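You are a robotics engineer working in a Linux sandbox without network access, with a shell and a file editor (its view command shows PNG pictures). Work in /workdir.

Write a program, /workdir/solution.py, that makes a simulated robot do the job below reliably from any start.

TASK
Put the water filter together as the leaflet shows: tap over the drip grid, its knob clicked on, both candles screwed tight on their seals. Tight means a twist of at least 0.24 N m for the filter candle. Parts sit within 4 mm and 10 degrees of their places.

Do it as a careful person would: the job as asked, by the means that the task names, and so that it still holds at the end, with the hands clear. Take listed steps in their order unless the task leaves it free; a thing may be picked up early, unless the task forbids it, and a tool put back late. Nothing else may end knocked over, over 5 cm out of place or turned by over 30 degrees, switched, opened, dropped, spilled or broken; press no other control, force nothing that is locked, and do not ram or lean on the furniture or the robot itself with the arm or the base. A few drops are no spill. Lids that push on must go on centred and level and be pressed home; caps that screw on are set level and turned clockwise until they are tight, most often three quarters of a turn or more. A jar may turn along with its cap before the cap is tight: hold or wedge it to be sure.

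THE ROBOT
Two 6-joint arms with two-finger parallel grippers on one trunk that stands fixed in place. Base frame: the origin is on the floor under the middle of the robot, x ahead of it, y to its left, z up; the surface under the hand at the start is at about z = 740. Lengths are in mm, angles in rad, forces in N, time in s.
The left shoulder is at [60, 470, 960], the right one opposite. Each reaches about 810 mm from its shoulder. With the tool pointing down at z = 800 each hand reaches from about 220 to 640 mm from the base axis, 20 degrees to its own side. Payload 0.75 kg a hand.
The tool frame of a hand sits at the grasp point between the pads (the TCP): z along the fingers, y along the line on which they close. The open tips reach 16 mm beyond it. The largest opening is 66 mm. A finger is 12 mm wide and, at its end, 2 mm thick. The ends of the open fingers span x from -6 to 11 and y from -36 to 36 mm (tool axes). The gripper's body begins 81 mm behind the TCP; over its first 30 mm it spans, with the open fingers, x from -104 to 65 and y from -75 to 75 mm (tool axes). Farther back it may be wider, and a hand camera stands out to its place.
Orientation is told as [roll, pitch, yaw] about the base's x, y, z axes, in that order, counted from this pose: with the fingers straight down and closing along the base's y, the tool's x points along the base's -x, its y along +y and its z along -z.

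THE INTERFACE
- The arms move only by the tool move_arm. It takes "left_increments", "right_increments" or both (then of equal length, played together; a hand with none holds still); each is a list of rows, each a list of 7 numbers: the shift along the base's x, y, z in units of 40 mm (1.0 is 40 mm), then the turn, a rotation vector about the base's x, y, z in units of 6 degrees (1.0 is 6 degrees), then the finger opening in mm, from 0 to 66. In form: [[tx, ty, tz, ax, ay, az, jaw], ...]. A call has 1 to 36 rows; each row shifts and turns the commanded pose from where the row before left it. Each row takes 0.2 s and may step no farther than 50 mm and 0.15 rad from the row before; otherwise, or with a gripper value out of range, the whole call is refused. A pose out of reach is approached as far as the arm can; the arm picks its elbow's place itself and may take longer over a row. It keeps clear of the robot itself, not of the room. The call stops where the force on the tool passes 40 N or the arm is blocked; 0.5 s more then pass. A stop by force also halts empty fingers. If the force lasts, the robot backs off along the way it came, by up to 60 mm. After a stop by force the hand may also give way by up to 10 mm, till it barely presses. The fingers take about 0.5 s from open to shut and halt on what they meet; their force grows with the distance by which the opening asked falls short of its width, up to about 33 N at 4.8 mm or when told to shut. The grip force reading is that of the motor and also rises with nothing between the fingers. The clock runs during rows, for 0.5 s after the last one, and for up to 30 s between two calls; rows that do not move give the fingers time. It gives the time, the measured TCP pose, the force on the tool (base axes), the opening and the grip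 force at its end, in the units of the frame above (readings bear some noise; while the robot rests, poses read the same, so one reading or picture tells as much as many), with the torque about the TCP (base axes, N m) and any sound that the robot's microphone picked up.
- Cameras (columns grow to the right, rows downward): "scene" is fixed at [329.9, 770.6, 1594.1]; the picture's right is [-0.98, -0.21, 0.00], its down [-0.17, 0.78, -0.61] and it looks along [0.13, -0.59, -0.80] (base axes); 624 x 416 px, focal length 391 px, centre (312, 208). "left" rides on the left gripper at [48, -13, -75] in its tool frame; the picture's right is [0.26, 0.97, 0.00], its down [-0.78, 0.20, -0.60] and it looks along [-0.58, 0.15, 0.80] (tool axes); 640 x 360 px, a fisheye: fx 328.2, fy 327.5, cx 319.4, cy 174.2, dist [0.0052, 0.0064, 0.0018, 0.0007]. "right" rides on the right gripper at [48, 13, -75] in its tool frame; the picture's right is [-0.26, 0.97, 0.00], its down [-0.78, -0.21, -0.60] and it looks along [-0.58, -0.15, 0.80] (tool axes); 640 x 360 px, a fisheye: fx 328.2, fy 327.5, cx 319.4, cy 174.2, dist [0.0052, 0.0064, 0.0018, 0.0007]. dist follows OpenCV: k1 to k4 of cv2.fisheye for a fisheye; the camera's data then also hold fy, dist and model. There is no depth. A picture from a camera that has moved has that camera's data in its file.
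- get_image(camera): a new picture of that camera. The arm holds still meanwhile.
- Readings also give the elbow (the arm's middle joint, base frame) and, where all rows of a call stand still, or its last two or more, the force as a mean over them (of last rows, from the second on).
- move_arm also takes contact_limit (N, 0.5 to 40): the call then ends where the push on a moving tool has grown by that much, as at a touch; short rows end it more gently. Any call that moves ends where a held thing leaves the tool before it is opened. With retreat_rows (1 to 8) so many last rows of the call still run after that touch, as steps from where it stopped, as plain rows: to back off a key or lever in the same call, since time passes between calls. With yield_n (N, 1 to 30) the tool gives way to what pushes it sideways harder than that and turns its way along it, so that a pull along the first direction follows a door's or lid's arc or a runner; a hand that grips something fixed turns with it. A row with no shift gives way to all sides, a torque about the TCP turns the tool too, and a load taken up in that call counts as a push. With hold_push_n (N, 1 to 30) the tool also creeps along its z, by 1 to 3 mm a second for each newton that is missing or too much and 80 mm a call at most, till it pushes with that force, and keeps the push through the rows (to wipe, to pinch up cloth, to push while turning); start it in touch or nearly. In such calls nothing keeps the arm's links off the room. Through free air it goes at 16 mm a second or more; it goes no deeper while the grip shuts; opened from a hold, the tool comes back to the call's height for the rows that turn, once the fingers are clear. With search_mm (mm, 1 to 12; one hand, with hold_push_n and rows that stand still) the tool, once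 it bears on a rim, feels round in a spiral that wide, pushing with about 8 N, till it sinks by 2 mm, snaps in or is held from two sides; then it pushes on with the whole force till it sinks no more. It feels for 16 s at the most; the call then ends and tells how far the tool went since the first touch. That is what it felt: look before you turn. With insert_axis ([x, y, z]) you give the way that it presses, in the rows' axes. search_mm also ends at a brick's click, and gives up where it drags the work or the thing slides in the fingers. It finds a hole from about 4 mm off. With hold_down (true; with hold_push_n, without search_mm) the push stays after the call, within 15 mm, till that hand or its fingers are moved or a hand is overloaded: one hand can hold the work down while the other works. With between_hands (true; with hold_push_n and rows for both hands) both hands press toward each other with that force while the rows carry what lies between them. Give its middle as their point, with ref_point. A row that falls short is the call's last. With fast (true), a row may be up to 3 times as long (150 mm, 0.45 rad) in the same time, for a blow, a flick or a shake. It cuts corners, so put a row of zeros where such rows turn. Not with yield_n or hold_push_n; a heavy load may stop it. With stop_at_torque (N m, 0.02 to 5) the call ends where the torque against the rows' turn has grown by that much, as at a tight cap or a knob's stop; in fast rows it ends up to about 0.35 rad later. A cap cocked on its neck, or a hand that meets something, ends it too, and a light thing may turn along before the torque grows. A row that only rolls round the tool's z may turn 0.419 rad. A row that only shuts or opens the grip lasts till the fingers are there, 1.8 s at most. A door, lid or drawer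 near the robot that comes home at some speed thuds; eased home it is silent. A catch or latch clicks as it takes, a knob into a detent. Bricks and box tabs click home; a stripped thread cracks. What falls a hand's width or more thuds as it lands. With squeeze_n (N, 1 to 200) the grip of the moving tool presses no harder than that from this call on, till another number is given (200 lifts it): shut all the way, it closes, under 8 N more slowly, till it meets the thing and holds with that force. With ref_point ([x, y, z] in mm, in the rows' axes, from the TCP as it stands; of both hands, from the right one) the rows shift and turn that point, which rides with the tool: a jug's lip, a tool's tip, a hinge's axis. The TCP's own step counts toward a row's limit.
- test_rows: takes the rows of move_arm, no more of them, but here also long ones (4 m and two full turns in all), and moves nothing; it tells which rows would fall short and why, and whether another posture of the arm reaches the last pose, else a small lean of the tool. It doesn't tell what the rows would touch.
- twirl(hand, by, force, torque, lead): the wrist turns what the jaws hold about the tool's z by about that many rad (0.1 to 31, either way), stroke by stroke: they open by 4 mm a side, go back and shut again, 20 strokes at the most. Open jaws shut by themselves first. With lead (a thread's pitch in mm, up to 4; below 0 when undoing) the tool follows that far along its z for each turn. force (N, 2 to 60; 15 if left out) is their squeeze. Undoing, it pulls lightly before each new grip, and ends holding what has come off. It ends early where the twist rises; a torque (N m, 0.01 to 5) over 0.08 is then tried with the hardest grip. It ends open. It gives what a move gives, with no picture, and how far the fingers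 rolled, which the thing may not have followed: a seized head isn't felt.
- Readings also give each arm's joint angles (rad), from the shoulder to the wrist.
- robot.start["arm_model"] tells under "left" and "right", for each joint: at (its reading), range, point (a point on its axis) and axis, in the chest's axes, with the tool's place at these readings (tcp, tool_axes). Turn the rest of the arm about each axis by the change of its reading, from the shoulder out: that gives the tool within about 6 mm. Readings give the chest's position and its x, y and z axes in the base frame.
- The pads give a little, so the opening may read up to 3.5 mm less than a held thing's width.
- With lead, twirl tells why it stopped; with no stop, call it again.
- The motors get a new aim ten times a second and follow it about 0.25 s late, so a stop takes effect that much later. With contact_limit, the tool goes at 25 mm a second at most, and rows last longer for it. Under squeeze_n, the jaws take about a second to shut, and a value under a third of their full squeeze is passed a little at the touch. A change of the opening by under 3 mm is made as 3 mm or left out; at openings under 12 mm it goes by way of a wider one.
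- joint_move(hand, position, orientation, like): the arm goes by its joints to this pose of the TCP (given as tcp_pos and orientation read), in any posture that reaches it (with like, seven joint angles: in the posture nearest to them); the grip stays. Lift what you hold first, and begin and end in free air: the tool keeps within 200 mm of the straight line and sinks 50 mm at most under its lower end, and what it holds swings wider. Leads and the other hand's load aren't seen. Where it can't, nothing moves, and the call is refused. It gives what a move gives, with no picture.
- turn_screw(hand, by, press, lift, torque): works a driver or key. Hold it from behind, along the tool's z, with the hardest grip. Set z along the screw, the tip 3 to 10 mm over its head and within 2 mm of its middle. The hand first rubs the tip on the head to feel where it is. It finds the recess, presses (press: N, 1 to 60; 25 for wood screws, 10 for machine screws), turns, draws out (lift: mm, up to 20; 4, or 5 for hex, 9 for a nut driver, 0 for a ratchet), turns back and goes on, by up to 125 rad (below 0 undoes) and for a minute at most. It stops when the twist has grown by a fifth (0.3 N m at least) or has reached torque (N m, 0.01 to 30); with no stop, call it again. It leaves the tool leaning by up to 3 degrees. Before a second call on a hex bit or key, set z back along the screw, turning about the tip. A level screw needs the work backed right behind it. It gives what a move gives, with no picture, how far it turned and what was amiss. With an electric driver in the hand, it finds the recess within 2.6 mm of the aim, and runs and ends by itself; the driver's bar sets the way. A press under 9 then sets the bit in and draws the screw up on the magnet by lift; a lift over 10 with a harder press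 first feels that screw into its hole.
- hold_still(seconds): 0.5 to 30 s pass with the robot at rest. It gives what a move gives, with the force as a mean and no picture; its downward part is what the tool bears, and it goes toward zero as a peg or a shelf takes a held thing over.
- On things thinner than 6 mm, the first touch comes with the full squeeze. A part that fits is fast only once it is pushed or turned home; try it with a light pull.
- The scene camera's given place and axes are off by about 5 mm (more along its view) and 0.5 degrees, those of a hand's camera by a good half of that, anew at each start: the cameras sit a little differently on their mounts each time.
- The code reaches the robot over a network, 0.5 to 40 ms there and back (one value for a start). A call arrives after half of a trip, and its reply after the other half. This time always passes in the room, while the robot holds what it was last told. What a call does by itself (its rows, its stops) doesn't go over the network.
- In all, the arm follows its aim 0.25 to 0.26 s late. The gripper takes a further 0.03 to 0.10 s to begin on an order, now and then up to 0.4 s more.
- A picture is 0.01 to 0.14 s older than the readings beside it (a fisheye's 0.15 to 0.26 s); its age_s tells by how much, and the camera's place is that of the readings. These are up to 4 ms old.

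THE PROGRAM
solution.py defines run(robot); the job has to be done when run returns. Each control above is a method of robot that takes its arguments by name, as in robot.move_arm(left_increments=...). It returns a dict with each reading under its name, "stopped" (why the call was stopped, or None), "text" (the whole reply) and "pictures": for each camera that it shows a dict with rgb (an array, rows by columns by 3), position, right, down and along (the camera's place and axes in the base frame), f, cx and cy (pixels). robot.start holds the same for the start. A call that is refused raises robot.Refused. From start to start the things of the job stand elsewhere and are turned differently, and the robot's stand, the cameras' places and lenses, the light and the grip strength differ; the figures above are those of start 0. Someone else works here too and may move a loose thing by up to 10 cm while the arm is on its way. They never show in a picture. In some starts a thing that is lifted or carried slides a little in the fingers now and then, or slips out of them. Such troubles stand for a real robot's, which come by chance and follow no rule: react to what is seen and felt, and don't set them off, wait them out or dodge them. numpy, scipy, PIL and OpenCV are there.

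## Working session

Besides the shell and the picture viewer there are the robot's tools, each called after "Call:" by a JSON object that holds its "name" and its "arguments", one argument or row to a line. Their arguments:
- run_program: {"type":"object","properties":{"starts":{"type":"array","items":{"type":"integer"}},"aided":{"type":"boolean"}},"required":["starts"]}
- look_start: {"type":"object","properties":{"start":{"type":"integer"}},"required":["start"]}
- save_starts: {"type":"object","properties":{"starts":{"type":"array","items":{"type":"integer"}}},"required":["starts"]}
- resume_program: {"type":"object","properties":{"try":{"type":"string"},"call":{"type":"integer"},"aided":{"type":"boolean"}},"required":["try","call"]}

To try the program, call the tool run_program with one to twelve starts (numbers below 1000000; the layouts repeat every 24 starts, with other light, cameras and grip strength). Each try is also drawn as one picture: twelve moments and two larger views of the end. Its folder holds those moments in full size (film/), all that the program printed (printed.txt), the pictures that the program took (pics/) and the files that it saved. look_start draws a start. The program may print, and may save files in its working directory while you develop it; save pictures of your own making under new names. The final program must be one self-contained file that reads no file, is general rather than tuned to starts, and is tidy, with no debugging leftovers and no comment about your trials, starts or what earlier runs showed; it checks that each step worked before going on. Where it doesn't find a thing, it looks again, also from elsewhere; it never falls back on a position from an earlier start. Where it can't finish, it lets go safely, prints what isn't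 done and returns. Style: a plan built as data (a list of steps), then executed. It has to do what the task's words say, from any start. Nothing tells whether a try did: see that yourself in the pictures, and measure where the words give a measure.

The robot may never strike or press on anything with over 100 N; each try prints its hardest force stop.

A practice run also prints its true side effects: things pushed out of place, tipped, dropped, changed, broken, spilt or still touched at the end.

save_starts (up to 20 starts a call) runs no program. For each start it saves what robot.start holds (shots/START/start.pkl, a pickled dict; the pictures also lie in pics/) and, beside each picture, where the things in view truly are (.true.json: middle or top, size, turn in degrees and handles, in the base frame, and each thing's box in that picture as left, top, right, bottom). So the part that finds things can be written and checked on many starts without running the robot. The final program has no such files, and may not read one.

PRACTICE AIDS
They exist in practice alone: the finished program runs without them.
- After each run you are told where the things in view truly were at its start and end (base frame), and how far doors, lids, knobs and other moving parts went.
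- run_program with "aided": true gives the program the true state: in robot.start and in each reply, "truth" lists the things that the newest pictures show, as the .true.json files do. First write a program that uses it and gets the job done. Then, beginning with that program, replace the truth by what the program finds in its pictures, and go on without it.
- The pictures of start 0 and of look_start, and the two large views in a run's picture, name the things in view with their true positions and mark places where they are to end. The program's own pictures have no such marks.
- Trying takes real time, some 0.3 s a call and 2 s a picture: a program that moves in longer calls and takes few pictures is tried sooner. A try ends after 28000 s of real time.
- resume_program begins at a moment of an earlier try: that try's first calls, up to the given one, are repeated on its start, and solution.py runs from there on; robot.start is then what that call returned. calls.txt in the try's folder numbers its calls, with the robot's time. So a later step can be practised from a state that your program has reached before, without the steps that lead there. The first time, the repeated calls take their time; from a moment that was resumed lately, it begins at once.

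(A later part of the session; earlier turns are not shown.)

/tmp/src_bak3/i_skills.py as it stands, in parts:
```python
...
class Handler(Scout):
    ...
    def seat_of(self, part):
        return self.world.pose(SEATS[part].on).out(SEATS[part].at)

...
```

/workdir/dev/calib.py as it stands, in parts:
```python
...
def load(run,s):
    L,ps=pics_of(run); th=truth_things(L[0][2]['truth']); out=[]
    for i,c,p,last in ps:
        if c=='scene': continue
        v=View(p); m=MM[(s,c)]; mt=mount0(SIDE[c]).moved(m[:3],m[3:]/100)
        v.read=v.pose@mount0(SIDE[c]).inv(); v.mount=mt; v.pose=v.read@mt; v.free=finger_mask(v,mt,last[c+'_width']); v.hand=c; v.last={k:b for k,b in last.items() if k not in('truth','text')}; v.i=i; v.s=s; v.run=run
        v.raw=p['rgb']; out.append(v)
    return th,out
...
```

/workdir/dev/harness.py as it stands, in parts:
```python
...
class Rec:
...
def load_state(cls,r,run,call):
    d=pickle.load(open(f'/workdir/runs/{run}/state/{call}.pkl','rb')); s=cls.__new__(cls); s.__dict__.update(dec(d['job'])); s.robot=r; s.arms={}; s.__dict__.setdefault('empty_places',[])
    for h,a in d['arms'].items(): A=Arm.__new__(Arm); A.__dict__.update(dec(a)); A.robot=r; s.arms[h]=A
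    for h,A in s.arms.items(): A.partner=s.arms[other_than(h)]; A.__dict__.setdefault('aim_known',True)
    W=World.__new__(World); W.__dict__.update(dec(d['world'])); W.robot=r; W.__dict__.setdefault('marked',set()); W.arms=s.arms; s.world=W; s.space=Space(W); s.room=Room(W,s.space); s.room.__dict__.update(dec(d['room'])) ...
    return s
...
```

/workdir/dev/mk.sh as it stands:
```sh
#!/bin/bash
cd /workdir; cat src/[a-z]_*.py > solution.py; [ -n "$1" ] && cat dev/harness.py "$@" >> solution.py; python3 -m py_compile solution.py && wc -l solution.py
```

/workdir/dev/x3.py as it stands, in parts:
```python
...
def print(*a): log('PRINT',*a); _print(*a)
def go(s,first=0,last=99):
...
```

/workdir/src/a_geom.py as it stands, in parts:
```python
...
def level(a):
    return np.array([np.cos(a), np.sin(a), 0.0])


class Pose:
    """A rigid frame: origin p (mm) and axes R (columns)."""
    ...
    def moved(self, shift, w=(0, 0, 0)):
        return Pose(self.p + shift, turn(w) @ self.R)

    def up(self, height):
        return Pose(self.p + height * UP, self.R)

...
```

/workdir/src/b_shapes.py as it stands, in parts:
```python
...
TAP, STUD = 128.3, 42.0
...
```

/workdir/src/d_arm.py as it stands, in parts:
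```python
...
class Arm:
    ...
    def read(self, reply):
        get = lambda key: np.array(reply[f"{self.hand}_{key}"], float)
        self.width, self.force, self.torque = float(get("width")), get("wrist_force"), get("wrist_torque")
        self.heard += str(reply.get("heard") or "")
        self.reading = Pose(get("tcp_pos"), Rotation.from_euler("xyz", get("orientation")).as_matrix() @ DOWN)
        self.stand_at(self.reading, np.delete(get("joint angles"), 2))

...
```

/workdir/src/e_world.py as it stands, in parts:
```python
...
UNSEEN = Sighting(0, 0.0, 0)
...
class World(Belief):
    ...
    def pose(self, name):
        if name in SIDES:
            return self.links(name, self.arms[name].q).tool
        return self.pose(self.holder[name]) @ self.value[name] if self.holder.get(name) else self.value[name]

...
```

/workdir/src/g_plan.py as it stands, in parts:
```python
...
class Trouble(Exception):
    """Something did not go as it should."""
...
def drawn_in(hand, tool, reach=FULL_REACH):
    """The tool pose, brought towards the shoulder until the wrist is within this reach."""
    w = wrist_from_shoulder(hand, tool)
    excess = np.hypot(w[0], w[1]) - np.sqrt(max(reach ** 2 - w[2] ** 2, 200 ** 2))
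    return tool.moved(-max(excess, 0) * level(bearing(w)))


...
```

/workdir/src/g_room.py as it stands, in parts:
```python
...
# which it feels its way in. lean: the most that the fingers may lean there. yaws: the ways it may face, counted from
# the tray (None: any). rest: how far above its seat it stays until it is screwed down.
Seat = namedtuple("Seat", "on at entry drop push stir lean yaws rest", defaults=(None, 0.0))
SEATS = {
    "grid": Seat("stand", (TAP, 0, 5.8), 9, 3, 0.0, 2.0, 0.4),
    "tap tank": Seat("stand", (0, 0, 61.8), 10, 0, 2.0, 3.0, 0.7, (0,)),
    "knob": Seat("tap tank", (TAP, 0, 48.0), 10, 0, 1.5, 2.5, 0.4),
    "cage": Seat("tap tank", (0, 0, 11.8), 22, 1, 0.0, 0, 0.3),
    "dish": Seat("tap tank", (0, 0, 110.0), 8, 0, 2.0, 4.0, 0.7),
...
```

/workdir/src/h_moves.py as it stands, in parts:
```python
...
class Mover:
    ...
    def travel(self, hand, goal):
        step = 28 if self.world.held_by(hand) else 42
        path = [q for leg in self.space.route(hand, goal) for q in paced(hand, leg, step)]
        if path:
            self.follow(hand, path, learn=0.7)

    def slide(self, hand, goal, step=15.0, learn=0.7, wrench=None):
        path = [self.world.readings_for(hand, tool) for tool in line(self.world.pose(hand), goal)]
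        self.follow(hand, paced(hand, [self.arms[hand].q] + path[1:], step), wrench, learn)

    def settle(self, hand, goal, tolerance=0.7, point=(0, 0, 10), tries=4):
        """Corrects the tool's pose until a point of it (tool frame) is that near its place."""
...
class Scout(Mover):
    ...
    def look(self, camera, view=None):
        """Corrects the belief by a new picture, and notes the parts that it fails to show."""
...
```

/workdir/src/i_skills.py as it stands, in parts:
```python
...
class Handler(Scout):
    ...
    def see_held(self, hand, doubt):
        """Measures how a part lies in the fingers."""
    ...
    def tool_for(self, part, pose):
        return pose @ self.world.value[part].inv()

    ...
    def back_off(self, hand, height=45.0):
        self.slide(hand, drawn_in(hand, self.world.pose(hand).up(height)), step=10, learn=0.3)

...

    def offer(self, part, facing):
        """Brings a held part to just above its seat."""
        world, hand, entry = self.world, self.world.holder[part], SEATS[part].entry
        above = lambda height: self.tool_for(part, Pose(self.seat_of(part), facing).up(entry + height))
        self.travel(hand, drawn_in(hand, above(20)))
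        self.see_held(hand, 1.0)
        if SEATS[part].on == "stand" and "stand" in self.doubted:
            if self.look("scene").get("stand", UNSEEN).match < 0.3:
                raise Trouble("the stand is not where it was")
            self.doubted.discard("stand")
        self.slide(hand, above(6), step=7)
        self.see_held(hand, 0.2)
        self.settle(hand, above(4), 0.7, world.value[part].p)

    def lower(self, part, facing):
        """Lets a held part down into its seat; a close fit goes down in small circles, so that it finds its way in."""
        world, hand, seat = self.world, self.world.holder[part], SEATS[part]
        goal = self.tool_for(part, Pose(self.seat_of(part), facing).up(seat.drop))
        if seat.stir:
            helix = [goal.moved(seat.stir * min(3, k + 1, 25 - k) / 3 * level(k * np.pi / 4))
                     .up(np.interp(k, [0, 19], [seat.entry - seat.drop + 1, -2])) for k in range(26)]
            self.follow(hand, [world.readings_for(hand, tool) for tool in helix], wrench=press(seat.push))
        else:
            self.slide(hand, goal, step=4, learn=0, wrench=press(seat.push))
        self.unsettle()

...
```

```bash
cd /workdir; for f in runs/037_*/dev.txt runs/041_*/dev.txt runs/05*/dev.txt; do sed -n '/STEP 1 /,/LOWER grid/p' $f | grep -B1 "look.*grid\*" | grep -A1 "mv . [12][0-9] " | tr '\n' ' ' | sed -E 's/ +/ /g; s/stand:[^;]*;//; s/F \[[^]]*\] w [0-9.]+//; s/look[0-9]+ [a-z]+ \[[^]]*\] \[[^]]*\]//' | cut -c1-150 | sed "s|^|$(echo $f | cut -c6-18) |"; echo; done; sed -n '/STEP 9 /,/STEP 10 /p' runs/050_start4028/dev.txt | grep -v "^ \[" | cut -c1-200 | head -110
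```

```text
037_start2020  227 #32 mv l 26 [477 69 800] err [1.2 1.1 1.2] [-3 -4 4 2 -3 1]  231 #33   grid*:166/0.73 m0.4 e0.9,-3.0,-0.9; candle 2:40/0.62 m1.3 e2.8,-3.9,-0.0; 

037_start2021  246 #31 mv l 24 [508 73 799] err [0.9 0.8 3.5] [-2 -6 0 1 4 -5]  249 #32   grid*:164/0.74 m0.4 e-0.9,-2.2,-1.3; candle 2:25/0.67 m0.7 e0.1,-1.8,0.0 

037_start2022  223 #30 mv l 25 [502 113 801] err [ 2.6 -1. 4.8] [ -2 -2 -12 1 6 2]  225 #31  grid*:172/0.75 m0.3 e-2.1,-0.4,-0.8 t0.6/1;  candle 2:29/0.66 m0.9 e-2.

037_start2023  239 #30 mv l 26 [491 79 803] err [ 0.3 -1.4 3.4] [ 2 -3 -6 -1 4 -3]  241 #31   grid*:174/0.74 m0.2 e-5.8,1.7,-1.0 t0.1/1 

037_start2024  246 #34 mv l 24 [476 61 800] err [2.5 0.3 2.2] [ -2 2 -12 -4 7 6]  249 #35   grid*:174/0.76 m0.5 e3.8,0.9,-0.5 

037_start2025  238 #33 mv l 25 [499 74 800] err [ 2.1 -0.9 4.4] [-1 -4 -7 -1 2 -1]  240 #34   grid*:171/0.76 m0.4 e-2.1,0.8,-0.5 t0.6/1 

037_start2026  242 #33 mv l 24 [493 98 803] err [-0.4 0.7 -1.2] [-1 -1 7 3 -5 1]  246 #34  grid*:167/0.75 m0.3 e-5.9,-3.5,-0.2;  candle 2:33/0.56 m0.6 e-6.7,-2.3,-0

037_start2027  238 #31 mv l 24 [471 53 799] err [0.7 1. 2.9] [-3 -8 6 2 -1 1]  241 #32   grid*:176/0.74 m0.2 e3.4,1.0,-1.1; candle 2:66/0.60 m1.7 e4.1,0.3,0.0 

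037_start2028  236 #33 mv l 25 [512 81 802] err [ 1.4 -1.6 4.2] [ -1 -2 -11 4 5 -2]  239 #34   grid*:182/0.76 m0.2 e1.7,-0.5,-1.1 t0.6/1; candle 2:39/0.62 m0.4 e1.5

037_start2029  240 #33 mv l 26 [527 119 798] err [1.5 1. 2.1] [ -3 2 -12 -1 12 -6]  243 #34   grid*:157/0.73 m0.4 e4.1,1.6,-0.3; candle 2:22/0.29 m0.2 e5.2,-1.1,0.0

037_start2030  237 #30 mv l 24 [469 283 798] err [0.2 1.3 0.2] [ -3 0 -1 2 3 -10]  240 #31  grid*:167/0.72 m0.3 e1.2,0.2,0.0; stand:146/0.43/a70 m0.2 e1.1,-0.2,0.1 

037_start2031  226 #32 mv l 24 [506 133 797] err [ 1.8 -0.2 3.7] [-1 -4 -6 -1 4 6]  230 #33  grid*:162/0.72 m0.3 e-0.3,2.2,1.0;  cage:42/0.43 m0.4 e-0.7,0.5,0.2; ta

041_start3000  437 #36 mv l 24 [516 89 803] err [ 1.3 -1.1 2.2] [ 0 -1 -5 -1 0 1]  440 #37   grid*:179/0.74 m0.3 e-2.5,-2.4,-0.9 

041_start3001  426 #32 mv l 24 [502 102 800] err [ 0.7 -0.8 4.1] [ 0 -6 -2 2 3 -4]  429 #33   grid*:177/0.76 m0.3 e1.6,0.4,-0.2 

041_start3002  421 #31 mv l 24 [511 107 800] err [1.2 0.2 3. ] [-2 -6 1 1 -1 -3]  424 #32   grid*:173/0.75 m0.3 e-2.2,-0.4,0.6; candle 2:12/0.76 m0.5 e-1.4,-0.7,-0.

041_start3003  474 #45 mv l 26 [530 83 800] err [-1.9 -2.2 2.5] [ 5 -2 -6 1 11 1]  477 #46   grid*:171/0.73 m0.1 e-0.4,-3.1,-0.5 

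041_start3004  430 #30 mv l 26 [479 69 798] err [ 0.5 -2.8 7.5] [ 2 -7 -13 2 10 6]  433 #31   grid*:162/0.74 m0.1 e0.4,0.8,-2.4; candle 2:8/0.67 m0.6 e2.4,-2.5,-0.0

041_start3005  424 #31 mv l 24 [508 74 798] err [0.8 0.8 2.1] [-2 -4 0 2 2 -4]  427 #32   grid*:177/0.73 m0.3 e-1.2,-1.8,0.7; candle 2:19/0.56 m0.5 e-0.9,-1.4,-0.0 

041_start3006  428 #32 mv l 25 [501 113 801] err [ 0.5 -1.5 3.5] [ 1 -2 -7 0 6 -1]  434 #33  grid*:162/0.70 m0.3 e-3.7,-0.6,-0.4;  candle 2:33/0.64 m0.9 e-4.5,-2.1,

041_start3007  424 #30 mv l 26 [492 79 802] err [ 1.7 -3.2 6.5] [ 2 -5 -11 0 3 -1]  427 #31  grid*:172/0.78 m0.2 e-0.7,1.5,1.0 t0.8/1;  candle 2:53/0.62 m1.2 e-1.1,

041_start3008  432 #31 mv l 24 [476 61 800] err [-0.3 -1. 2.2] [ 1 -4 1 3 0 0]  437 #32   grid*:156/0.75 m0.4 e3.2,0.4,-1.2 

041_start3009  433 #30 mv l 24 [498 75 799] err [ 0.9 -0. 2.7] [-1 -2 -5 -1 6 3]  437 #31   grid*:168/0.77 m0.3 e0.3,0.0,-0.4; candle 2:49/0.61 m1.4 e1.1,-0.4,0.0 

041_start3010  435 #31 mv l 24 [494 97 803] err [-0.4 0.2 4. ] [ -1 -11 7 4 0 -1]  441 #32  grid*:171/0.72 m0.3 e-5.6,0.2,0.1;  candle 1:37/0.58 m0.7 e-5.5,0.2,0.0;

041_start3011  435 #32 mv l 24 [471 52 798] err [ 3.4 -0.8 5.5] [-3 -7 -4 0 -4 4]  440 #33   grid*:172/0.76 m0.2 e0.8,0.0,-1.8 t0.6/1; candle 2:68/0.58 m0.9 e1.1,-0

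050_start4008  465 #31 mv l 24 [513 92 802] err [ 0.4 -0. 2.6] [-1 -7 5 1 -3 -2]  468 #32   grid*:174/0.72 m1.2 e-0.7,-0.4,-0.6 

050_start4009  483 #31 mv l 24 [499 103 799] err [ 0.7 -0.7 2.3] [ 0 -3 -2 1 1 2]  485 #32   grid*:169/0.73 m0.4 e0.6,1.1,-0.3 

050_start4010  468 #31 mv l 24 [515 106 798] err [0.6 0.4 0.6] [-1 -2 2 -1 -3 -1]  470 #32   grid*:163/0.25 m3.0 e-5.6,4.0,0.4 t0.2/45 

050_start4011  462 #32 mv l 24 [532 83 800] err [-0.5 0. 1.4] [ 1 0 -5 -1 9 2]  464 #33   grid*:171/0.70 m0.3 e-0.4,-3.4,-0.9 

050_start4017  483 #30 mv l 25 [500 75 800] err [ 2.6 -2.4 7.3] [ -1 -7 -10 3 2 -4]  485 #31   grid*:166/0.77 m0.4 e-3.9,-0.6,-0.8 t0.9/1; candle 2:38/0.63 m1.1 e-3

050_start4024  463 #30 mv l 26 [538 119 798] err [ 0.5 2. -0.1] [-2 -2 5 -4 0 4]  465 #31   grid*:161/0.74 m0.2 e-0.6,-2.0,0.2; cage:6/0.63 m0.9 e1.5,-3.3,-0.0 

050_start4025  478 #31 mv l 24 [482 75 799] err [ 1.1 -0.2 0.9] [-1 -1 -1 0 -3 0]  481 #32   grid*:163/0.74 m0.5 e0.6,3.1,0.5; candle 2:30/0.62 m0.6 e1.3,2.1,0.0 

050_start4026  471 #32 mv l 25 [492 156 799] err [-0.7 -0.9 2.5] [ 4 -8 6 -4 -4 3]  473 #33  grid*:167/0.71 m0.2 e-2.9,-1.9,-0.9; stand:138/0.33 m0.1 e-2.3,-2.7,0.0

050_start4027  473 #30 mv l 26 [482 61 799] err [ 1.9 -0.1 6. ] [-2 -9 -3 -2 4 -1]  475 #31   grid*:167/0.76 m0.3 e-2.3,0.2,-1.0; candle 2:25/0.52 m1.1 e-2.5,-2.4,-

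050_start4028  472 #30 mv l 25 [468 136 801] err [ 0.3 -1.2 2.9] [ 2 -4 -2 0 2 1]  476 #31  grid*:162/0.73 m0.2 e-0.6,2.8,0.5; stand:152/0.35 m0.1 e0.7,2.3,0.1 y0.1

050_start4029  469 #31 mv l 25 [524 93 799] err [ 2.9 -1.6 8.4] [ -1 -11 -5 0 0 3]  471 #32   grid*:174/0.78 m0.4 e-2.6,-0.9,-0.5 t0.8/1 

050_start4030  480 #30 mv l 24 [500 104 802] err [ 1.9 -2. 5.4] [ 1 -1 -16 -1 9 -1]  483 #31  grid*:167/0.76 m0.2 e-2.1,0.9,-1.3 t0.4/1; stand:155/0.26 m0.1 e-1.1,-

1266 #310 STEP 9 hang the cartridge in the dish clock 
1269 #311   look101 s [0.1 0.  0.1] [-0.  0. -0.] dish:63/0.54 m0.3 e0.3,2.5,0.6; stand:41/0.45/a8 m0.1 e-0.2,2.3,0.9 y-0.3; knob:13/0.65 m1.0 e0.2,3.1,0.1; grid:10/0.63 m0.0 e-0.0,3.2,0.4; tap tank:6
1269 #311 INSERT cartridge
1269 #311 PICK cartridge Grasp(hand='left', bearing=3.665191429188092, side=1, lean=0.65)
1274 #312   mv l 32 [609 497 840] err [1.4 0.9 1.2] [-1  0 -4  0 -2 -8] F [ 2  1 -1] w 66.1  
1277 #313   look102 left [-0.1  0.3 -0.1] [0. 0. 1.] cartridge:100/0.06 m0.0 e-81.3,61.8,-0.1
1277 #313   look103 left [-0.   0.1 -0. ] [ 0. -0.  1.] cartridge:100/0.06 m0.0 e-81.3,61.8,-0.1
1277 #313 PRINT Trouble in 'hang the cartridge in the dish': the cartridge is not where it was
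1277 #313 EMPTY_HANDS
1283 #317   mv l 9 [609 497 912] err [ 0.6  1.2 -2.2] [ 0  2  1 -4 -8  4] F [ 5  3 -1] w 66.1  
1287 #318   mv l 17 [ 218  689 1011] err [ 1.8 -0.9  1.9] [ 5 -5 -2  3 -1 10] F [ 0 -1  0] w 66.1  
1289 #320   look104 s [0. 0. 0.] [-0.  0. -0.] dish:63/0.56 m0.1 e0.2,2.5,0.5; stand:41/0.43/a8 m0.0 e-0.2,2.3,0.9 y-0.4; cartridge:18/0.10 m0.0 e-81.3,61.8,-0.1; knob:13/0.61 m0.3 e0.1,2.8,0.1; grid:
1289 #320 SEEK ['cartridge']
1289 #320    TRUE carbon cartridge [683.0, 430.0, 765.0] 121.0 0 [740.0, 791.0]
1293 #321   mv l 14 [468 463 993] err [-0.4  0.3 -0.3] [-1  2 -2  0  4  0] F [4 1 1] w 66.1  
1295 #322   look105 left [0. 0. 0.] [0. 0. 0.] 
1297 #323   look106 s [0. 0. 0.] [-0.  0. -0.] dish:63/0.55 m0.0 e0.1,2.5,0.5; stand:41/0.47/a8 m0.0 e-0.2,2.4,0.9 y-0.4; knob:13/0.64 m0.2 e0.0,2.6,0.1; grid:10/0.62 m0.1 e0.0,3.4,0.4; tap tank:6/0.0
1298 #323 SEARCH [0] 2 1s ['cartridge'] cartridge 0.65 [681. 433.] 0.00 a0 tilt 0.00
1298 #323 STUDY dish right
1302 #324   mv l 14 [ 218  689 1010] err [ 0.5 -0.9  1.2] [ 4 -6  2 -1 -1  4] F [ 2 -1  1] w 66.1  
1306 #326   mv r 14 [ 328 -173 1095] err [ 0.3 -0.6  0.8] [-2  0 -3  1  3 -1] F [-5 -5 -6] w 65.9  
1308 #327   look107 right [0.1 0.3 0.2] [ 2. -0.  0.] dish:307/0.73 m0.4 e-0.1,2.2,0.6; cartridge:30/0.65 m0.5 e-2.7,3.2,-0.0; cage:25/0.61 m0.9 e0.4,2.6,0.3; stand:8/0.26 m0.1 e-0.2,2.2,0.9 y-0.4
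1308 #327 INSERT cartridge
1312 #328   mv r 14 [ 327 -477 1009] err [-0.3  0.8  0.5] [ 3  0 -1  1  3  0] F [0 0 1] w 65.9  
1313 #329 PICK cartridge Grasp(hand='left', bearing=3.926990816987241, side=1, lean=0.65)
1319 #330   mv l 30 [684 439 838] err [-1.1 -0.6 -0. ] [ 1 -3  5 -1  0 -4] F [-10  -2   0] w 66.1  
1321 #331   look108 left [ 0.5 -0.1  1.5] [-1. -3.  0.] cartridge:104/0.64 m2.4 e-0.6,4.3,-0.1
1323 #332   look109 s [-0. -0.  0.] [-0. -0. -0.] dish:63/0.55 m0.0 e-0.1,2.2,0.6; stand:41/0.44/a8 m0.0 e-0.2,2.2,0.9 y-0.5; knob:13/0.64 m0.0 e-0.2,2.4,0.1; grid:10/0.61 m0.1 e0.0,3.4,0.4; tap tank:
1325 #333   mv l 4 [686 440 817] err [-0.3  0.9 -0.6] [-2  1  0  3  2 -2] F [-8  0 -1] w 66.1  
1327 #334   mv l 3 [686 441 804] err [-0.   1.3 -2.2] [-1  3  0 -5 -5  6] F [11  2 -2] w 66.1  
1328 #335   mv l 1 [686 441 803] err [-0.3 -1.5 -1.4] [ 2  3 -1  2  1 -5] F [-3 -1 -3] w 66.1  
1329 #336   mv l 1 [686 440 803] err [-0.3 -0.8 -1.3] [ 1  2 -1 -1  0  0] F [11  1 -2] w 66.1  
1333 #338   mv l 4 [686 439 825] err [ 0.5  0.1 -0.4] [ 0  3 -3  2  1 -3] F [14  3 -3] w 52.2  
1335 #339   look110 left [ 0. -0.  0.] [ 0.  0. -0.] cartridge*:140/0.64 m1.2 e-2.0,5.6,0.6
1338 #340    TEXT move_arm stopped in row 9 (left hand): the held thing left the tool; the commanded pose is now the measured one
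1339 #340   mv l 43 [ 373 -123 1003] err [309.4 561.4 -21.8] [-1192   -98   286   566    60 -1070] F [-4  0  0] w 0.0  stopped in row 9 (left hand): the held thing left the tool; the comman
1339 #340 PRINT Trouble in 'hang the cartridge in the dish': the left hand was stopped in row 9 (left hand): the held thing left the tool; the commanded pose is now the measured one
1339 #340 EMPTY_HANDS
1345 #344   mv l 9 [ 681  437 1050] err [-0.4  1.2 -6. ] [-1 -1 19 -2 -7 -2] F [-2  0 -2] w 10.1  
1348 #345   mv l 20 [ 217  689 1010] err [-0.2  0.1 -3.3] [ -7  -1  13   8 -16  -1] F [1 2 2] w 10.1  
1351 #348   look111 s [-0.1  0.2  0. ] [ 0. -0. -0.] dish:63/0.56 m0.2 e-0.0,2.3,0.6; stand:43/0.43/a8 m0.2 e-0.1,2.4,0.9 y-0.5; cartridge:18/0.66 m20.4 e2.9,9.9,-0.0; knob:13/0.60 m0.1 e-0.1,2.5,0.1;
1351 #348 STUDY dish right
1355 #349   mv r 14 [ 328 -173 1095] err [1.  0.1 0.3] [ 0  1 -3 -3 -1  1] F [-1 -3 -4] w 65.9  
1357 #350   look112 right [-0.1 -0.1  0.4] [ 1. -0. -0.] dish:305/0.73 m0.0 e-0.0,2.4,0.6; cartridge:31/0.61 m3.5 e1.1,6.9,-0.0; cage:25/0.71 m0.1 e0.5,2.6,0.4; stand:7/0.27 m0.0 e-0.0,2.4,0.9 y-0.5
1357 #350 INSERT cartridge
1360 #351   mv r 14 [ 327 -477 1009] err [-1.  -0.4  0.5] [-2 -6  4  0 -1 -7] F [-8 -1 -6] w 65.9  
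1361 #352 PICK cartridge Grasp(hand='left', bearing=3.926990816987241, side=1, lean=0.65)
1366 #353   mv l 29 [666 428 838] err [-0.7 -1.4 -0.1] [ 2 -1  1 -3  2  1] F [ 1  0 -1] w 66.1  
1368 #354   look113 left [0.3 0.2 0.6] [ 0. -2.  0.] cartridge:100/0.71 m3.1 e-1.2,4.9,-0.1
1370 #355   look114 s [-0. -0.  0.] [-0. -0.  0.] dish:63/0.56 m0.0 e-0.0,2.4,0.6; stand:43/0.43/a8 m0.0 e-0.0,2.4,0.9 y-0.5; knob:13/0.62 m0.1 e-0.1,2.5,0.1; grid:10/0.63 m0.1 e0.2,3.7,0.4; tap tank:
1372 #356   mv l 4 [663 426 816] err [0.4 0.8 0.2] [-1  1 -3 -3  2  1] F [ 3  0 -1] w 66.1  
1373 #357   mv l 3 [664 426 803] err [-0.8  1.1 -0.6] [ 0 -2  4 -7 -4  5] F [-11  -1  -1] w 66.1  
1374 #358   mv l 1 [664 426 804] err [ 1.  -0.3  1.7] [ 0 -2  0  6 -2 -4] F [-4 -1  0] w 66.1  
1375 #359   mv l 1 [664 426 804] err [-0.5  0.1 -1.1] [ 0  2 -1 -3  1  2] F [ 2 -1 -1] w 66.1  
1378 #361    TEXT move_arm stopped in row 7 (left hand): the held thing left the tool; the commanded pose is now the measured one
1378 #361   mv l 4 [663 425 826] err [-0.5  0.  -1.5] [-1  2  1  5  0 -3] F [-2  0 -1] w 0.0  stopped in row 7 (left hand): the held thing left the tool; the comman
1378 #361 PRINT Trouble in 'hang the cartridge in the dish': the left hand was stopped in row 7 (left hand): the held thing left the tool; the commanded pose is now the measured one
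1378 #361 EMPTY_HANDS
1384 #365   mv l 9 [661 424 894] err [-1.7  0.1 -6.5] [-1  9  4  1  1 -4] F [ 2  0 -2] w 10.1  
1389 #366   mv l 28 [ 217  689 1010] err [-0.9 -0.5 -2.2] [ -9  -5  12  10 -12  -8] F [-3 -4 -2] w 10.1  
1393 #369   look115 s [ 0. -0.  0.] [-0.  0.  0.] dish:63/0.56 m0.0 e-0.0,2.4,0.6; stand:43/0.45/a8 m0.0 e-0.0,2.4,0.9 y-0.5; cartridge:18/0.73 m2.7 e0.2,6.5,0.0; knob:13/0.63 m0.0 e-0.1,2.5,0.1; grid
1393 #369 STUDY dish right
1396 #370   mv r 14 [ 328 -173 1095] err [-0.4  0.7  0.5] [ 2  2 -5 -1  4  1] F [4 5 3] w 65.9  
1400 #371   look116 right [-0.2 -0.   0.2] [ 1.  0. -1.] dish:301/0.72 m0.0 e-0.0,2.3,0.6; cartridge:31/0.62 m2.0 e-0.9,5.0,-0.0; cage:25/0.70 m0.2 e0.5,2.4,0.4; stand:12/0.30 m0.0 e-0.0,2.4,0.9 y-0.5
1400 #371 INSERT cartridge
1403 #372   mv r 14 [ 327 -477 1009] err [-0.6 -0.7  0. ] [-2 -1  1 -1  1 -3] F [ 0 -1 -3] w 65.9  
1404 #373 PICK cartridge Grasp(hand='left', bearing=3.926990816987241, side=1, lean=0.65)
1409 #374   mv l 29 [663 426 838] err [-1.  -1.1 -0.5] [ 2  0 -2 -9  5  3] F [ 0 -1  0] w 66.1  
1412 #375   look117 left [0.4 0.1 1. ] [-1. -3.  1.] cartridge:107/0.65 m2.1 e0.2,3.2,-0.1
1414 #376   look118 s [-0.  0.  0.] [-0. -0. -0.] dish:63/0.55 m0.0 e-0.0,2.4,0.6; stand:43/0.44/a8 m0.0 e-0.0,2.4,0.9 y-0.6; knob:13/0.58 m0.0 e-0.1,2.4,0.1; grid:10/0.62 m0.1 e0.2,3.9,0.4; tap tank:
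1416 #377   mv l 4 [664 424 816] err [0.7 1.7 1.1] [-2 -1 -3 -5  1  8] F [-5 -1 -1] w 66.1  
1417 #378   mv l 1 [664 424 816] err [-0.4 -0.2 -0.6] [ 1 -1  3  1 -3 -6] F [ 0 -1  0] w 66.1  
1418 #379   mv l 3 [664 424 803] err [ 1.  -0.   1.1] [ 1 -1 -1  2 -3  3] F [-10  -1  -1] w 66.1  
1422 #381   mv l 4 [664 424 826] err [-0.6  0.1 -4.4] [ 0  9 -2 -1  1  2] F [-5 -1 -3] w 52.0  
1425 #382   look119 left [ 0. -0.  0.] [0. 0. 0.] cartridge*:142/0.67 m2.2 e-2.1,5.1,0.2
1439 #384   mv l 48 [ 373 -124 1005] err [-1.5 -0.7  5.5] [ 1 -4 -9  5  6 -1] F [ 5 -9  4] w 52.0  
1442 #385   look120 left [-0.5 -0.3 -0.2] [-1.  1.  0.] cartridge*:142/0.57 m0.2 e-0.2,3.0,1.7; dish:109/0.64 m0.1 e0.1,2.4,0.6
1445 #386   mv l 4 [ 377 -129  991] err [0.8 0.2 0.4] [-2 -3  5  5 -6 -7] F [ 0  3 -1] w 52.0  
1448 #387   look121 left [-0.3 -0.2 -0.2] [ 0.  0. -1.] cartridge*:142/0.60 m0.0 e-0.8,2.9,1.9; dish:111/0.67 m0.0 e0.1,2.4,0.6
1450 #388   mv l 1 [ 378 -129  989] err [ 0.5  0.9 -6. ] [-2  6  4  2  1 -6] F [-10  18  -9] w 52.0  
1452 #389   mv l 2 [ 378 -129  990] err [ 0.5 -0.7 -3.4] [ 0  7 -2  1 -3 -4] F [ 0 -1 -3] w 52.0  
1453 #390   mv l 1 [ 378 -129  990] err [ 0.4 -0.8 -5.3] [ 0  7  4  1 -7 -2] F [ 14 -26   6] w 52.0  
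1455 #391   mv l 2 [ 377 -129  989] err [-0.3  0.4  5.1] [ 0 -4 -8  1  8 -3] F [-5 11 -6] w 52.0  
1455 #391 offered [ 0.5 52.5]
1455 #391 LOWER cartridge [[ 0.97  0.26  0.  ]
1464 #392   mv l 26 [ 379 -128  949] err [-0.5  0.4 -1.3] [ 2 -1  5 -7 -2 -5] F [ 1 -2 -6] w 52.0 push 
1464 #392 lowered [0.8 5.8]
1464 #392 LEAVE cartridge
1467 #394   mv l 6 [ 376 -127  993] err [-0.8 -0.3  2.8] [ 0 -2 -4  3  4  1] F [  7 -11   4] w 62.1  
1467 #394 STUDY cartridge left
1472 #395   look122 left [-0.8 -0.3 -0. ] [-0.  2. -1.] dish:164/0.46 m0.9 e1.5,1.7,0.5; cartridge:57/0.83 m0.5 e0.9,2.7,0.3
1472 #395 FAULT cartridge 0.24 [ 1.1 -0.2] tilt 0.008 yaw 175.2
1472 #395    TRUE middle dish [373.0, -138.0, 928.0] -109.0 0 [912.0, 944.0]
1472 #395    TRUE carbon cartridge [373.0, -138.0, 909.0] 108.0 0 [884.0, 935.0]
1472 #395 === STATE 395 before step 10
1472 #395 STEP 10 set the candle tank on the dish clock 
```

```bash
cd /workdir; python3 - <<'EOF'
p='src/g_room.py'; s=open(p).read()
s=s.replace("""# the tray (None: any). rest: how far above its seat it stays until it is screwed down.
Seat = namedtuple("Seat", "on at entry drop push stir lean yaws rest", defaults=(None, 0.0))
""","""# the tray (None: any). rest: how far above its seat it stays until it is screwed down. berth: how far out from its
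# seat it comes down, to clear the wall beside it.
Seat = namedtuple("Seat", "on at entry drop push stir lean yaws rest berth", defaults=(None, 0.0, 0.0))
""")
s=s.replace("""(TAP, 0, 5.8), 9, 3, 0.0, 2.0, 0.4),""","""(TAP, 0, 5.8), 9, 3, 0.0, 2.0, 0.4, berth=8.0),""")
open(p,'w').write(s)
p='src/i_skills.py'; s=open(p).read()
old=s[s.index("    def offer(self"):s.index("    def lower(self")]
new='''    def offer(self, part, facing):
        """Brings a held part to just above its seat, and makes sure that nothing holds it up there."""
        world, hand, seat = self.world, self.world.holder[part], SEATS[part]
        above = lambda height: self.tool_for(part, Pose(self.seat_of(part), facing).up(seat.entry + height))
        self.travel(hand, drawn_in(hand, above(20).moved(seat.berth * level(world.pose(seat.on).yaw))))
        self.see_held(hand, 1.0)
        if seat.on == "stand" and "stand" in self.doubted:
            if self.look("scene").get("stand", UNSEEN).match < 0.3:
                raise Trouble("the stand is not where it was")
            self.doubted.discard("stand")
        self.slide(hand, above(6), step=7)
        self.see_held(hand, 0.2)
        self.settle(hand, above(4), 0.7, world.value[part].p)
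        if world.pose(hand).p[2] > above(4).p[2] + 7.5:
            self.back_off(hand, 15)
            raise Trouble(f"the {part} meets something above its seat")

'''
s=s.replace(old,new); open(p,'w').write(s)
EOF
diff -r dev/src_bak10 src; awk 'length>120' src/*.py; grep -n joint_move runs/048_start4017/calls.txt | tr '\n' ';'; echo; grep -n joint_move runs/048_start4008/calls.txt | tr '\n' ';'; echo;  grep -n joint_move runs/048_start4011/calls.txt | tr '\n' ';'; echo; grep -h "=== STATE" runs/050_start4010/dev.txt | head -3; sed -n '/STEP 10 /,/LOWER/p' runs/050_start4017/dev.txt | cut -c1-170
```

```text
diff -r dev/src_bak10/e_world.py src/e_world.py
117c117
<         self.holder, self.stated_mount = {}, {}
---
>         self.holder, self.stated_mount, self.marked = {}, {}, set()
235a236
>         """The edges of a part in a picture. If it is marked, another part on it tells the way that it faces."""
239c240
<         return edge_term(view, bodies, self.parts.index(part), G - carried(pose.p - view.pose.p) @ camera_errors,
---
>         term = edge_term(view, bodies, self.parts.index(part), G - carried(pose.p - view.pose.p) @ camera_errors,
240a242,244
>         if term and part in self.marked:
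>             return term._replace(strengths=term.strengths * ~term.aside[:, None], contrast=term.contrast * ~term.aside)
>         return term
diff -r dev/src_bak10/g_room.py src/g_room.py
8,9c8,10
< # the tray (None: any). rest: how far above its seat it stays until it is screwed down.
< Seat = namedtuple("Seat", "on at entry drop push stir lean yaws rest", defaults=(None, 0.0))
---
> # the tray (None: any). rest: how far above its seat it stays until it is screwed down. berth: how far out from its
> # seat it comes down, to clear the wall beside it.
> Seat = namedtuple("Seat", "on at entry drop push stir lean yaws rest berth", defaults=(None, 0.0, 0.0))
11c12
<     "grid": Seat("stand", (TAP, 0, 5.8), 9, 3, 0.0, 2.0, 0.4),
---
>     "grid": Seat("stand", (TAP, 0, 5.8), 9, 3, 0.0, 2.0, 0.4, berth=8.0),
diff -r dev/src_bak10/i_skills.py src/i_skills.py
149,152c149,152
<         """Brings a held part to just above its seat."""
<         world, hand, entry = self.world, self.world.holder[part], SEATS[part].entry
<         above = lambda height: self.tool_for(part, Pose(self.seat_of(part), facing).up(entry + height))
<         self.travel(hand, drawn_in(hand, above(20)))
---
>         """Brings a held part to just above its seat, and makes sure that nothing holds it up there."""
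>         world, hand, seat = self.world, self.world.holder[part], SEATS[part]
>         above = lambda height: self.tool_for(part, Pose(self.seat_of(part), facing).up(seat.entry + height))
>         self.travel(hand, drawn_in(hand, above(20).moved(seat.berth * level(world.pose(seat.on).yaw))))
154c154
<         if SEATS[part].on == "stand" and "stand" in self.doubted:
---
>         if seat.on == "stand" and "stand" in self.doubted:
160a161,163
>         if world.pose(hand).p[2] > above(4).p[2] + 7.5:
>             self.back_off(hand, 15)
>             raise Trouble(f"the {part} meets something above its seat")
diff -r dev/src_bak10/j_job.py src/j_job.py
132a133
>         self.world.marked.add(tank)
1:1 3.1 s joint_move;2:2 4.8 s joint_move;11:11 30.1 s joint_move;21:21 77.8 s joint_move;45:45 139.5 s joint_move;62:62 173.8 s joint_move;70:70 195.2 s joint_move;92:92 245.1 s joint_move;144:144 360.4 s joint_move;186:186 456.9 s joint_move;191:191 467.3 s joint_move;224:224 547.6 s joint_move;230:230 561.3 s joint_move;237:237 581.1 s joint_move;262:262 630.6 s joint_move;308:308 737.3 s joint_move;318:318 756.5 s joint_move;320:320 758.7 s joint_move;322:322 760.6 s joint_move;325:325 764.8 s joint_move;332:332 782.7 s joint_move;566:566 1217.1 s joint_move;573:573 1237.9 s joint_move;595:595 1284.9 s joint_move;
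1:1 2.9 s joint_move;2:2 4.4 s joint_move;11:11 28.1 s joint_move;21:21 75.7 s joint_move;43:43 126.8 s joint_move;75:75 188.5 s joint_move;95:95 232.6 s joint_move;149:149 345.2 s joint_move;189:189 437.8 s joint_move;194:194 448.4 s joint_move;230:230 529.1 s joint_move;236:236 543.3 s joint_move;243:243 564.3 s joint_move;264:264 608.9 s joint_move;281:281 643.9 s joint_move;288:288 659.2 s joint_move;315:315 730.4 s joint_move;336:336 770.4 s joint_move;361:361 829.5 s joint_move;582:582 1237.5 s joint_move;589:589 1259.4 s joint_move;613:613 1309.1 s joint_move;
1:1 3.2 s joint_move;2:2 4.9 s joint_move;11:11 27.7 s joint_move;21:21 75.5 s joint_move;44:44 133.2 s joint_move;76:76 193.9 s joint_move;94:94 233.6 s joint_move;143:143 343.4 s joint_move;196:196 460.6 s joint_move;212:212 495.5 s joint_move;249:249 581.7 s joint_move;255:255 595.3 s joint_move;262:262 615.0 s joint_move;287:287 665.8 s joint_move;312:312 725.6 s joint_move;334:334 767.1 s joint_move;356:356 822.7 s joint_move;582:582 1240.3 s joint_move;589:589 1261.0 s joint_move;613:613 1311.2 s joint_move;
 416 #18 === STATE 18 before step 1
 601 #91 === STATE 91 before step 2
 940 #210 === STATE 210 before step 3
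1219 #293 STEP 10 set the candle tank on the dish clock 
1222 #294   look96 s [-0. -0.  0.] [0. 0. 0.] stand:52/0.65 m0.2 e-4.8,-0.8,0.7 y0.9; dish:40/0.62 m0.1 e-3.9,-1.7,0.5; tap tank:24/0.36 m0.1 e-4.6,0.5,0.7 y0.4; cage:17/
1222 #294 INSERT candle tank
1227 #295   mv l 32 [ 210  696 1008] err [-0.4 -1.1  2.9] [  1 -10  -1   1   4   1] F [-2 -2  0] w 62.6  
1228 #296 PICK candle tank Grasp(hand='right', bearing=2.6179938779914944, side=-1, lean=0.52)
1232 #297   mv r 18 [ 604 -103  881] err [0.6 0.1 3.8] [ 0 -6  0  0  0  2] F [-7 -4 -1] w 22.1  
1234 #298   look97 right [0.  0.  0.2] [ 0. -0.  0.] candle tank:182/0.68/a29 m0.6 e-4.1,-1.7,0.1
1237 #299   look98 s [-0. -0.  0.] [ 0. -0. -0.] stand:92/0.61/a14 m0.2 e-4.7,-1.0,0.7 y1.0; dish:72/0.63 m0.1 e-3.8,-1.8,0.5; tap tank:26/0.45 m0.3 e-4.4,0.2,0.7 y1.0; c
1239 #300   mv r 4 [ 603 -104  860] err [-0.7 -1.2 -1. ] [-1 -1  2 -3  4 -6] F [1 0 2] w 22.1  
1240 #301   mv r 5 [ 604 -104  833] err [ 0.3 -0.4 -0.3] [ 0  1 -1 -2  0  8] F [-3 -2 -1] w 22.1  
1243 #303   mv r 4 [ 604 -104  856] err [ 0.8 -0.2 -7.4] [  0  12   1   2 -12  -5] F [24 13 -5] w 2.5  
1246 #304   look99 right [ 0. -0. -0.] [ 0. -0.  0.] candle tank*:128/0.52/a34 m1.1 e-3.5,-1.8,1.0
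1256 #305   mv r 27 [ 297 -116 1056] err [ 1.6  0.5 -0.2] [-1  4 -4 -1 -1 -1] F [7 6 1] w 2.5  
1260 #306   look100 right [-0.2  0.  -0.1] [-1.  1.  1.] candle tank*:126/0.49/a34 m0.9 e-3.3,-1.2,3.1; dish:8/0.57 m0.0 e-3.8,-1.8,0.5
1262 #307   mv r 3 [ 298 -116 1042] err [-0.1  0.2 -0.1] [ 2  1 -3 -5  3  2] F [ 1  2 -3] w 2.5  
1265 #308   look101 right [-0.3  0.2  0. ] [0. 1. 1.] candle tank*:128/0.49/a35 m0.1 e-4.5,-0.9,2.3 t0.2/1; dish:13/0.58 m0.2 e-4.0,-1.7,0.6
1266 #309   mv r 1 [ 298 -116 1040] err [ 0.6 -0.1 -0.1] [-3  0  2  5 -3 -6] F [ 3  2 -4] w 2.5  
1266 #309 offered [ 0.6 11.9]
1266 #309 LOWER candle tank [[ 0.21  0.98  0.  ]
```

```bash
cd /workdir; sed -n 306,345p runs/048_start4017/calls.txt | tr '\n' ';'; echo; ls runs/048_start4017/pics | grep png | sed -n 95,125p | tr '\n' ' '
```

```text
306 728.1 s get_image;307 736.5 s move_arm;308 737.3 s joint_move;309 742.8 s move_arm;310 742.8 s get_image;311 743.1 s get_image;312 745.6 s move_arm;313 747.8 s move_arm;314 749.3 s move_arm;315 751.4 s move_arm;316 751.4 s get_image;317 755.8 s move_arm;318 756.5 s joint_move;319 757.9 s move_arm;320 758.7 s joint_move;321 759.9 s move_arm;322 760.6 s joint_move;323 762.4 s move_arm;324 764.1 s move_arm;325 764.8 s joint_move;326 768.2 s move_arm;327 771.0 s move_arm;328 772.9 s move_arm;329 775.2 s move_arm;330 775.2 s get_image;331 782.0 s move_arm;332 782.7 s joint_move;333 782.7 s get_image;334 787.5 s move_arm;335 787.5 s get_image;336 794.7 s move_arm;337 794.7 s get_image;338 795.0 s get_image;339 797.8 s move_arm;340 799.9 s move_arm;341 801.4 s move_arm;342 802.9 s move_arm;343 804.9 s move_arm;344 804.9 s get_image;345 811.6 s move_arm;
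315_scene.png 318_left.png 319_scene.png 324_left.png 327_left.png 329_left.png 337_left.png 338_scene.png 342_right.png 343_scene.png 348_right.png 362_right.png 366_scene.png 368_right.png 370_right.png 371_scene.png 377_right.png 379_right.png 381_right.png 389_right.png 390_scene.png 392_right.png 393_scene.png 399_right.png 402_right.png 404_right.png 416_right.png 417_scene.png 420_right.png 421_scene.png 427_right.png 
```

```bash
cd /workdir; python3 - <<'EOF'
import cv2,numpy as np,json
n=['343_scene','348_right','362_right','366_scene']
ims=[cv2.resize(cv2.imread(f'runs/048_start4017/pics/{k}.png'),(800,500)) for k in n]
for i,k in zip(ims,n): cv2.putText(i,k,(5,20),0,0.7,(0,255,255),2)
cv2.imwrite('/tmp/ov.png',np.vstack([np.hstack(ims[:2]),np.hstack(ims[2:])]))
for k in n[1:3]+['342_right','370_right','377_right']: print(k,json.load(open(f'runs/048_start4017/pics/{k}.json'))['position'])
EOF
grep -h "passed its limit" runs/037_*/dev.txt runs/041_*/dev.txt runs/049_*/dev.txt | grep " mv " | cut -c1-150
```

```text
348_right [552.0, -166.9, 892.0]
362_right [550.0, -170.5, 909.7]
342_right [551.9, -165.7, 925.3]
370_right [552.4, -169.2, 924.5]
377_right [552.9, -169.0, 891.1]
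1074 #268   mv l 1 [ 251 -135  875] err [ 0.5  3.3 -6.1] [-2  2 13  0 -2  5] F [-4 13 -2] w 24.4 push stopped in row 7 (left hand): the force on the t
```

View /tmp/ov.png

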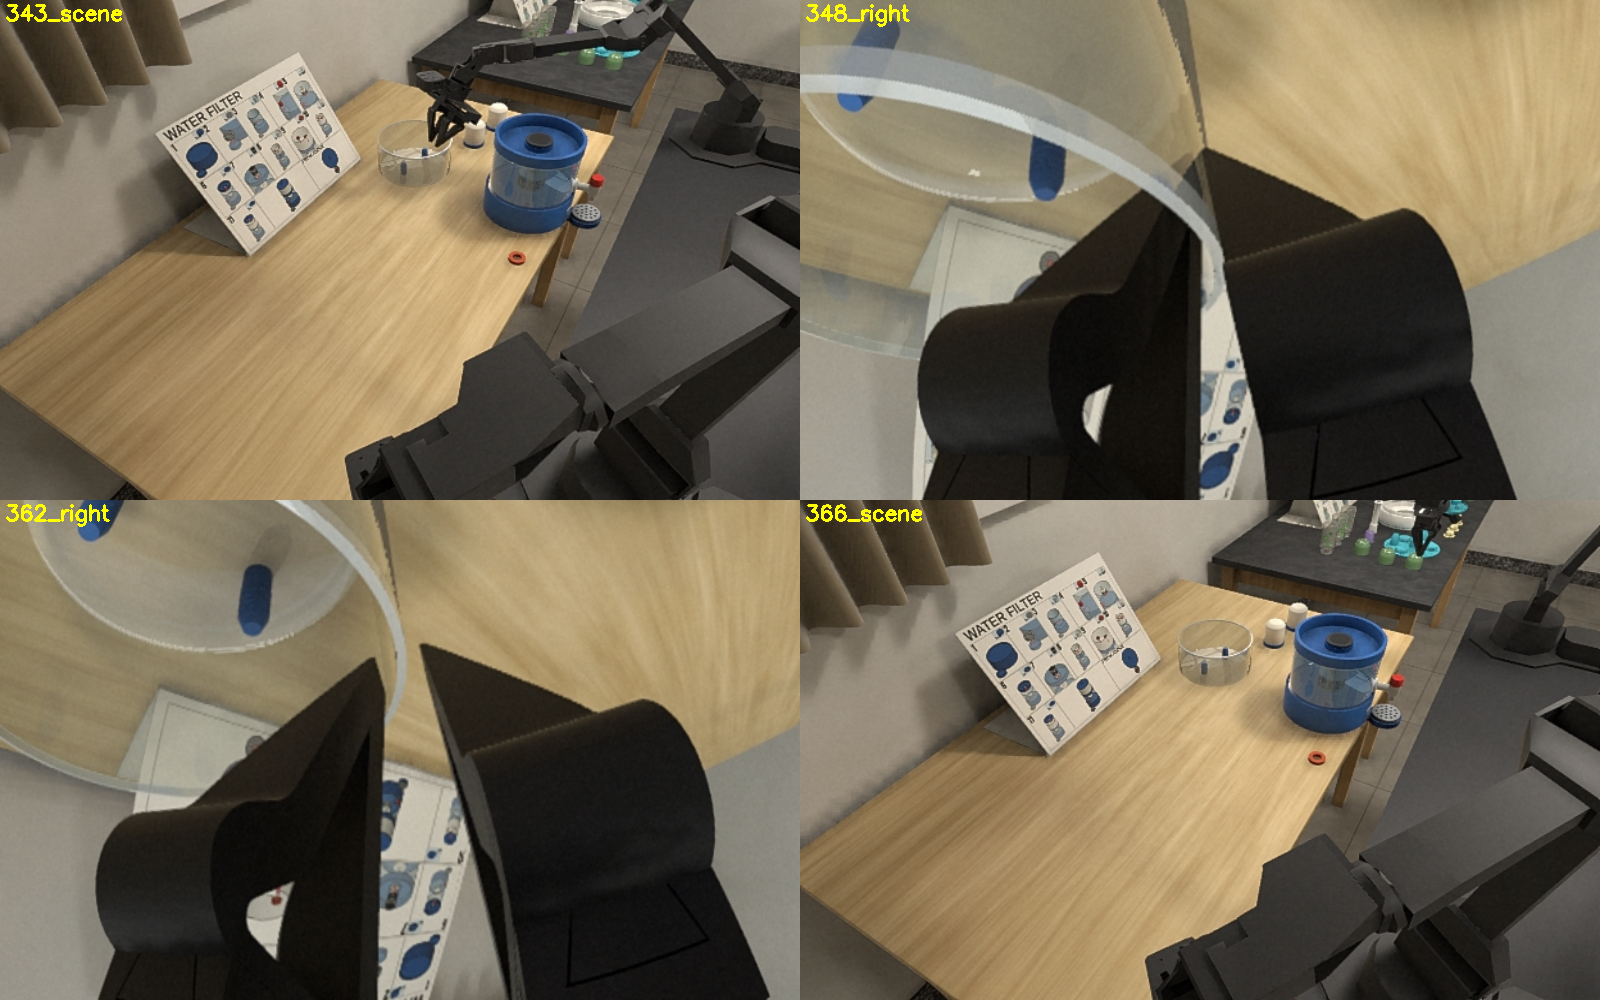

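```bash
cd /workdir; cp dev/r.py dev/r_full.py; cat > dev/r.py <<'EOF'
def run(robot):
    s=load_state(Job,Rec(robot),'050_start4010',18); go(s,1,2)
EOF
dev/mk.sh dev/x3.py dev/r.py
```

```text
2512 solution.py
```

Call:
{"name": "resume_program", "arguments": {
  "try": "050_start4010",
  "call": 18,
  "aided": true
}}

```text
start 4010: the program ran to its end; ended at 91 s after 23 calls; force stops 0; side effects: none; picture: runs/051_start4010/film.png
truly, at the start (base frame, mm): filter stand middle [603.0, 88.0, 776.0], turned -102.0 degrees; drip grid middle [388.0, 94.0, 749.0], turned 53.0 degrees; tap tank middle [658.0, 353.0, 799.0], turned -88.0 degrees; stone cage middle [488.0, 316.0, 774.0], turned 90.0 degrees; middle dish middle [406.0, 457.0, 756.0], turned 94.0 degrees; carbon cartridge middle [603.0, 539.0, 765.0], turned 105.0 degrees; candle tank middle [664.0, -157.0, 788.0], turned -90.0 degrees; filter lid middle [450.0, -264.0, 762.0], turned 104.0 degrees; rubber seal middle [376.0, 15.0, 744.0], turned 86.0 degrees; rubber seal middle [345.0, -38.0, 744.0], turned 94.0 degrees; tap knob middle [347.0, 286.0, 749.0], turned 102.0 degrees; filter candle middle [446.0, -100.0, 776.0], turned 86.0 degrees; filter candle middle [626.0, -328.0, 776.0], turned 65.0 degrees
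truly, at the end (base frame, mm): filter stand middle [601.0, 86.0, 776.0], turned -100.0 degrees; drip grid middle [509.0, 102.0, 755.0], turned 67.0 degrees; tap tank middle [658.0, 353.0, 799.0], turned -88.0 degrees; stone cage middle [488.0, 316.0, 774.0], turned 90.0 degrees; middle dish middle [406.0, 457.0, 756.0], turned 94.0 degrees; carbon cartridge middle [603.0, 539.0, 765.0], turned 105.0 degrees; candle tank middle [664.0, -157.0, 788.0], turned -90.0 degrees; filter lid middle [450.0, -264.0, 762.0], turned 104.0 degrees; rubber seal middle [376.0, 15.0, 744.0], turned 86.0 degrees; rubber seal middle [345.0, -38.0, 744.0], turned 94.0 degrees; tap knob middle [347.0, 286.0, 749.0], turned 102.0 degrees; filter candle middle [446.0, -100.0, 776.0], turned 86.0 degrees; filter candle middle [626.0, -328.0, 776.0], turned 65.0 degrees; filter leaflet middle [905.0, 93.0, 873.0], turned -92.0 degrees
```

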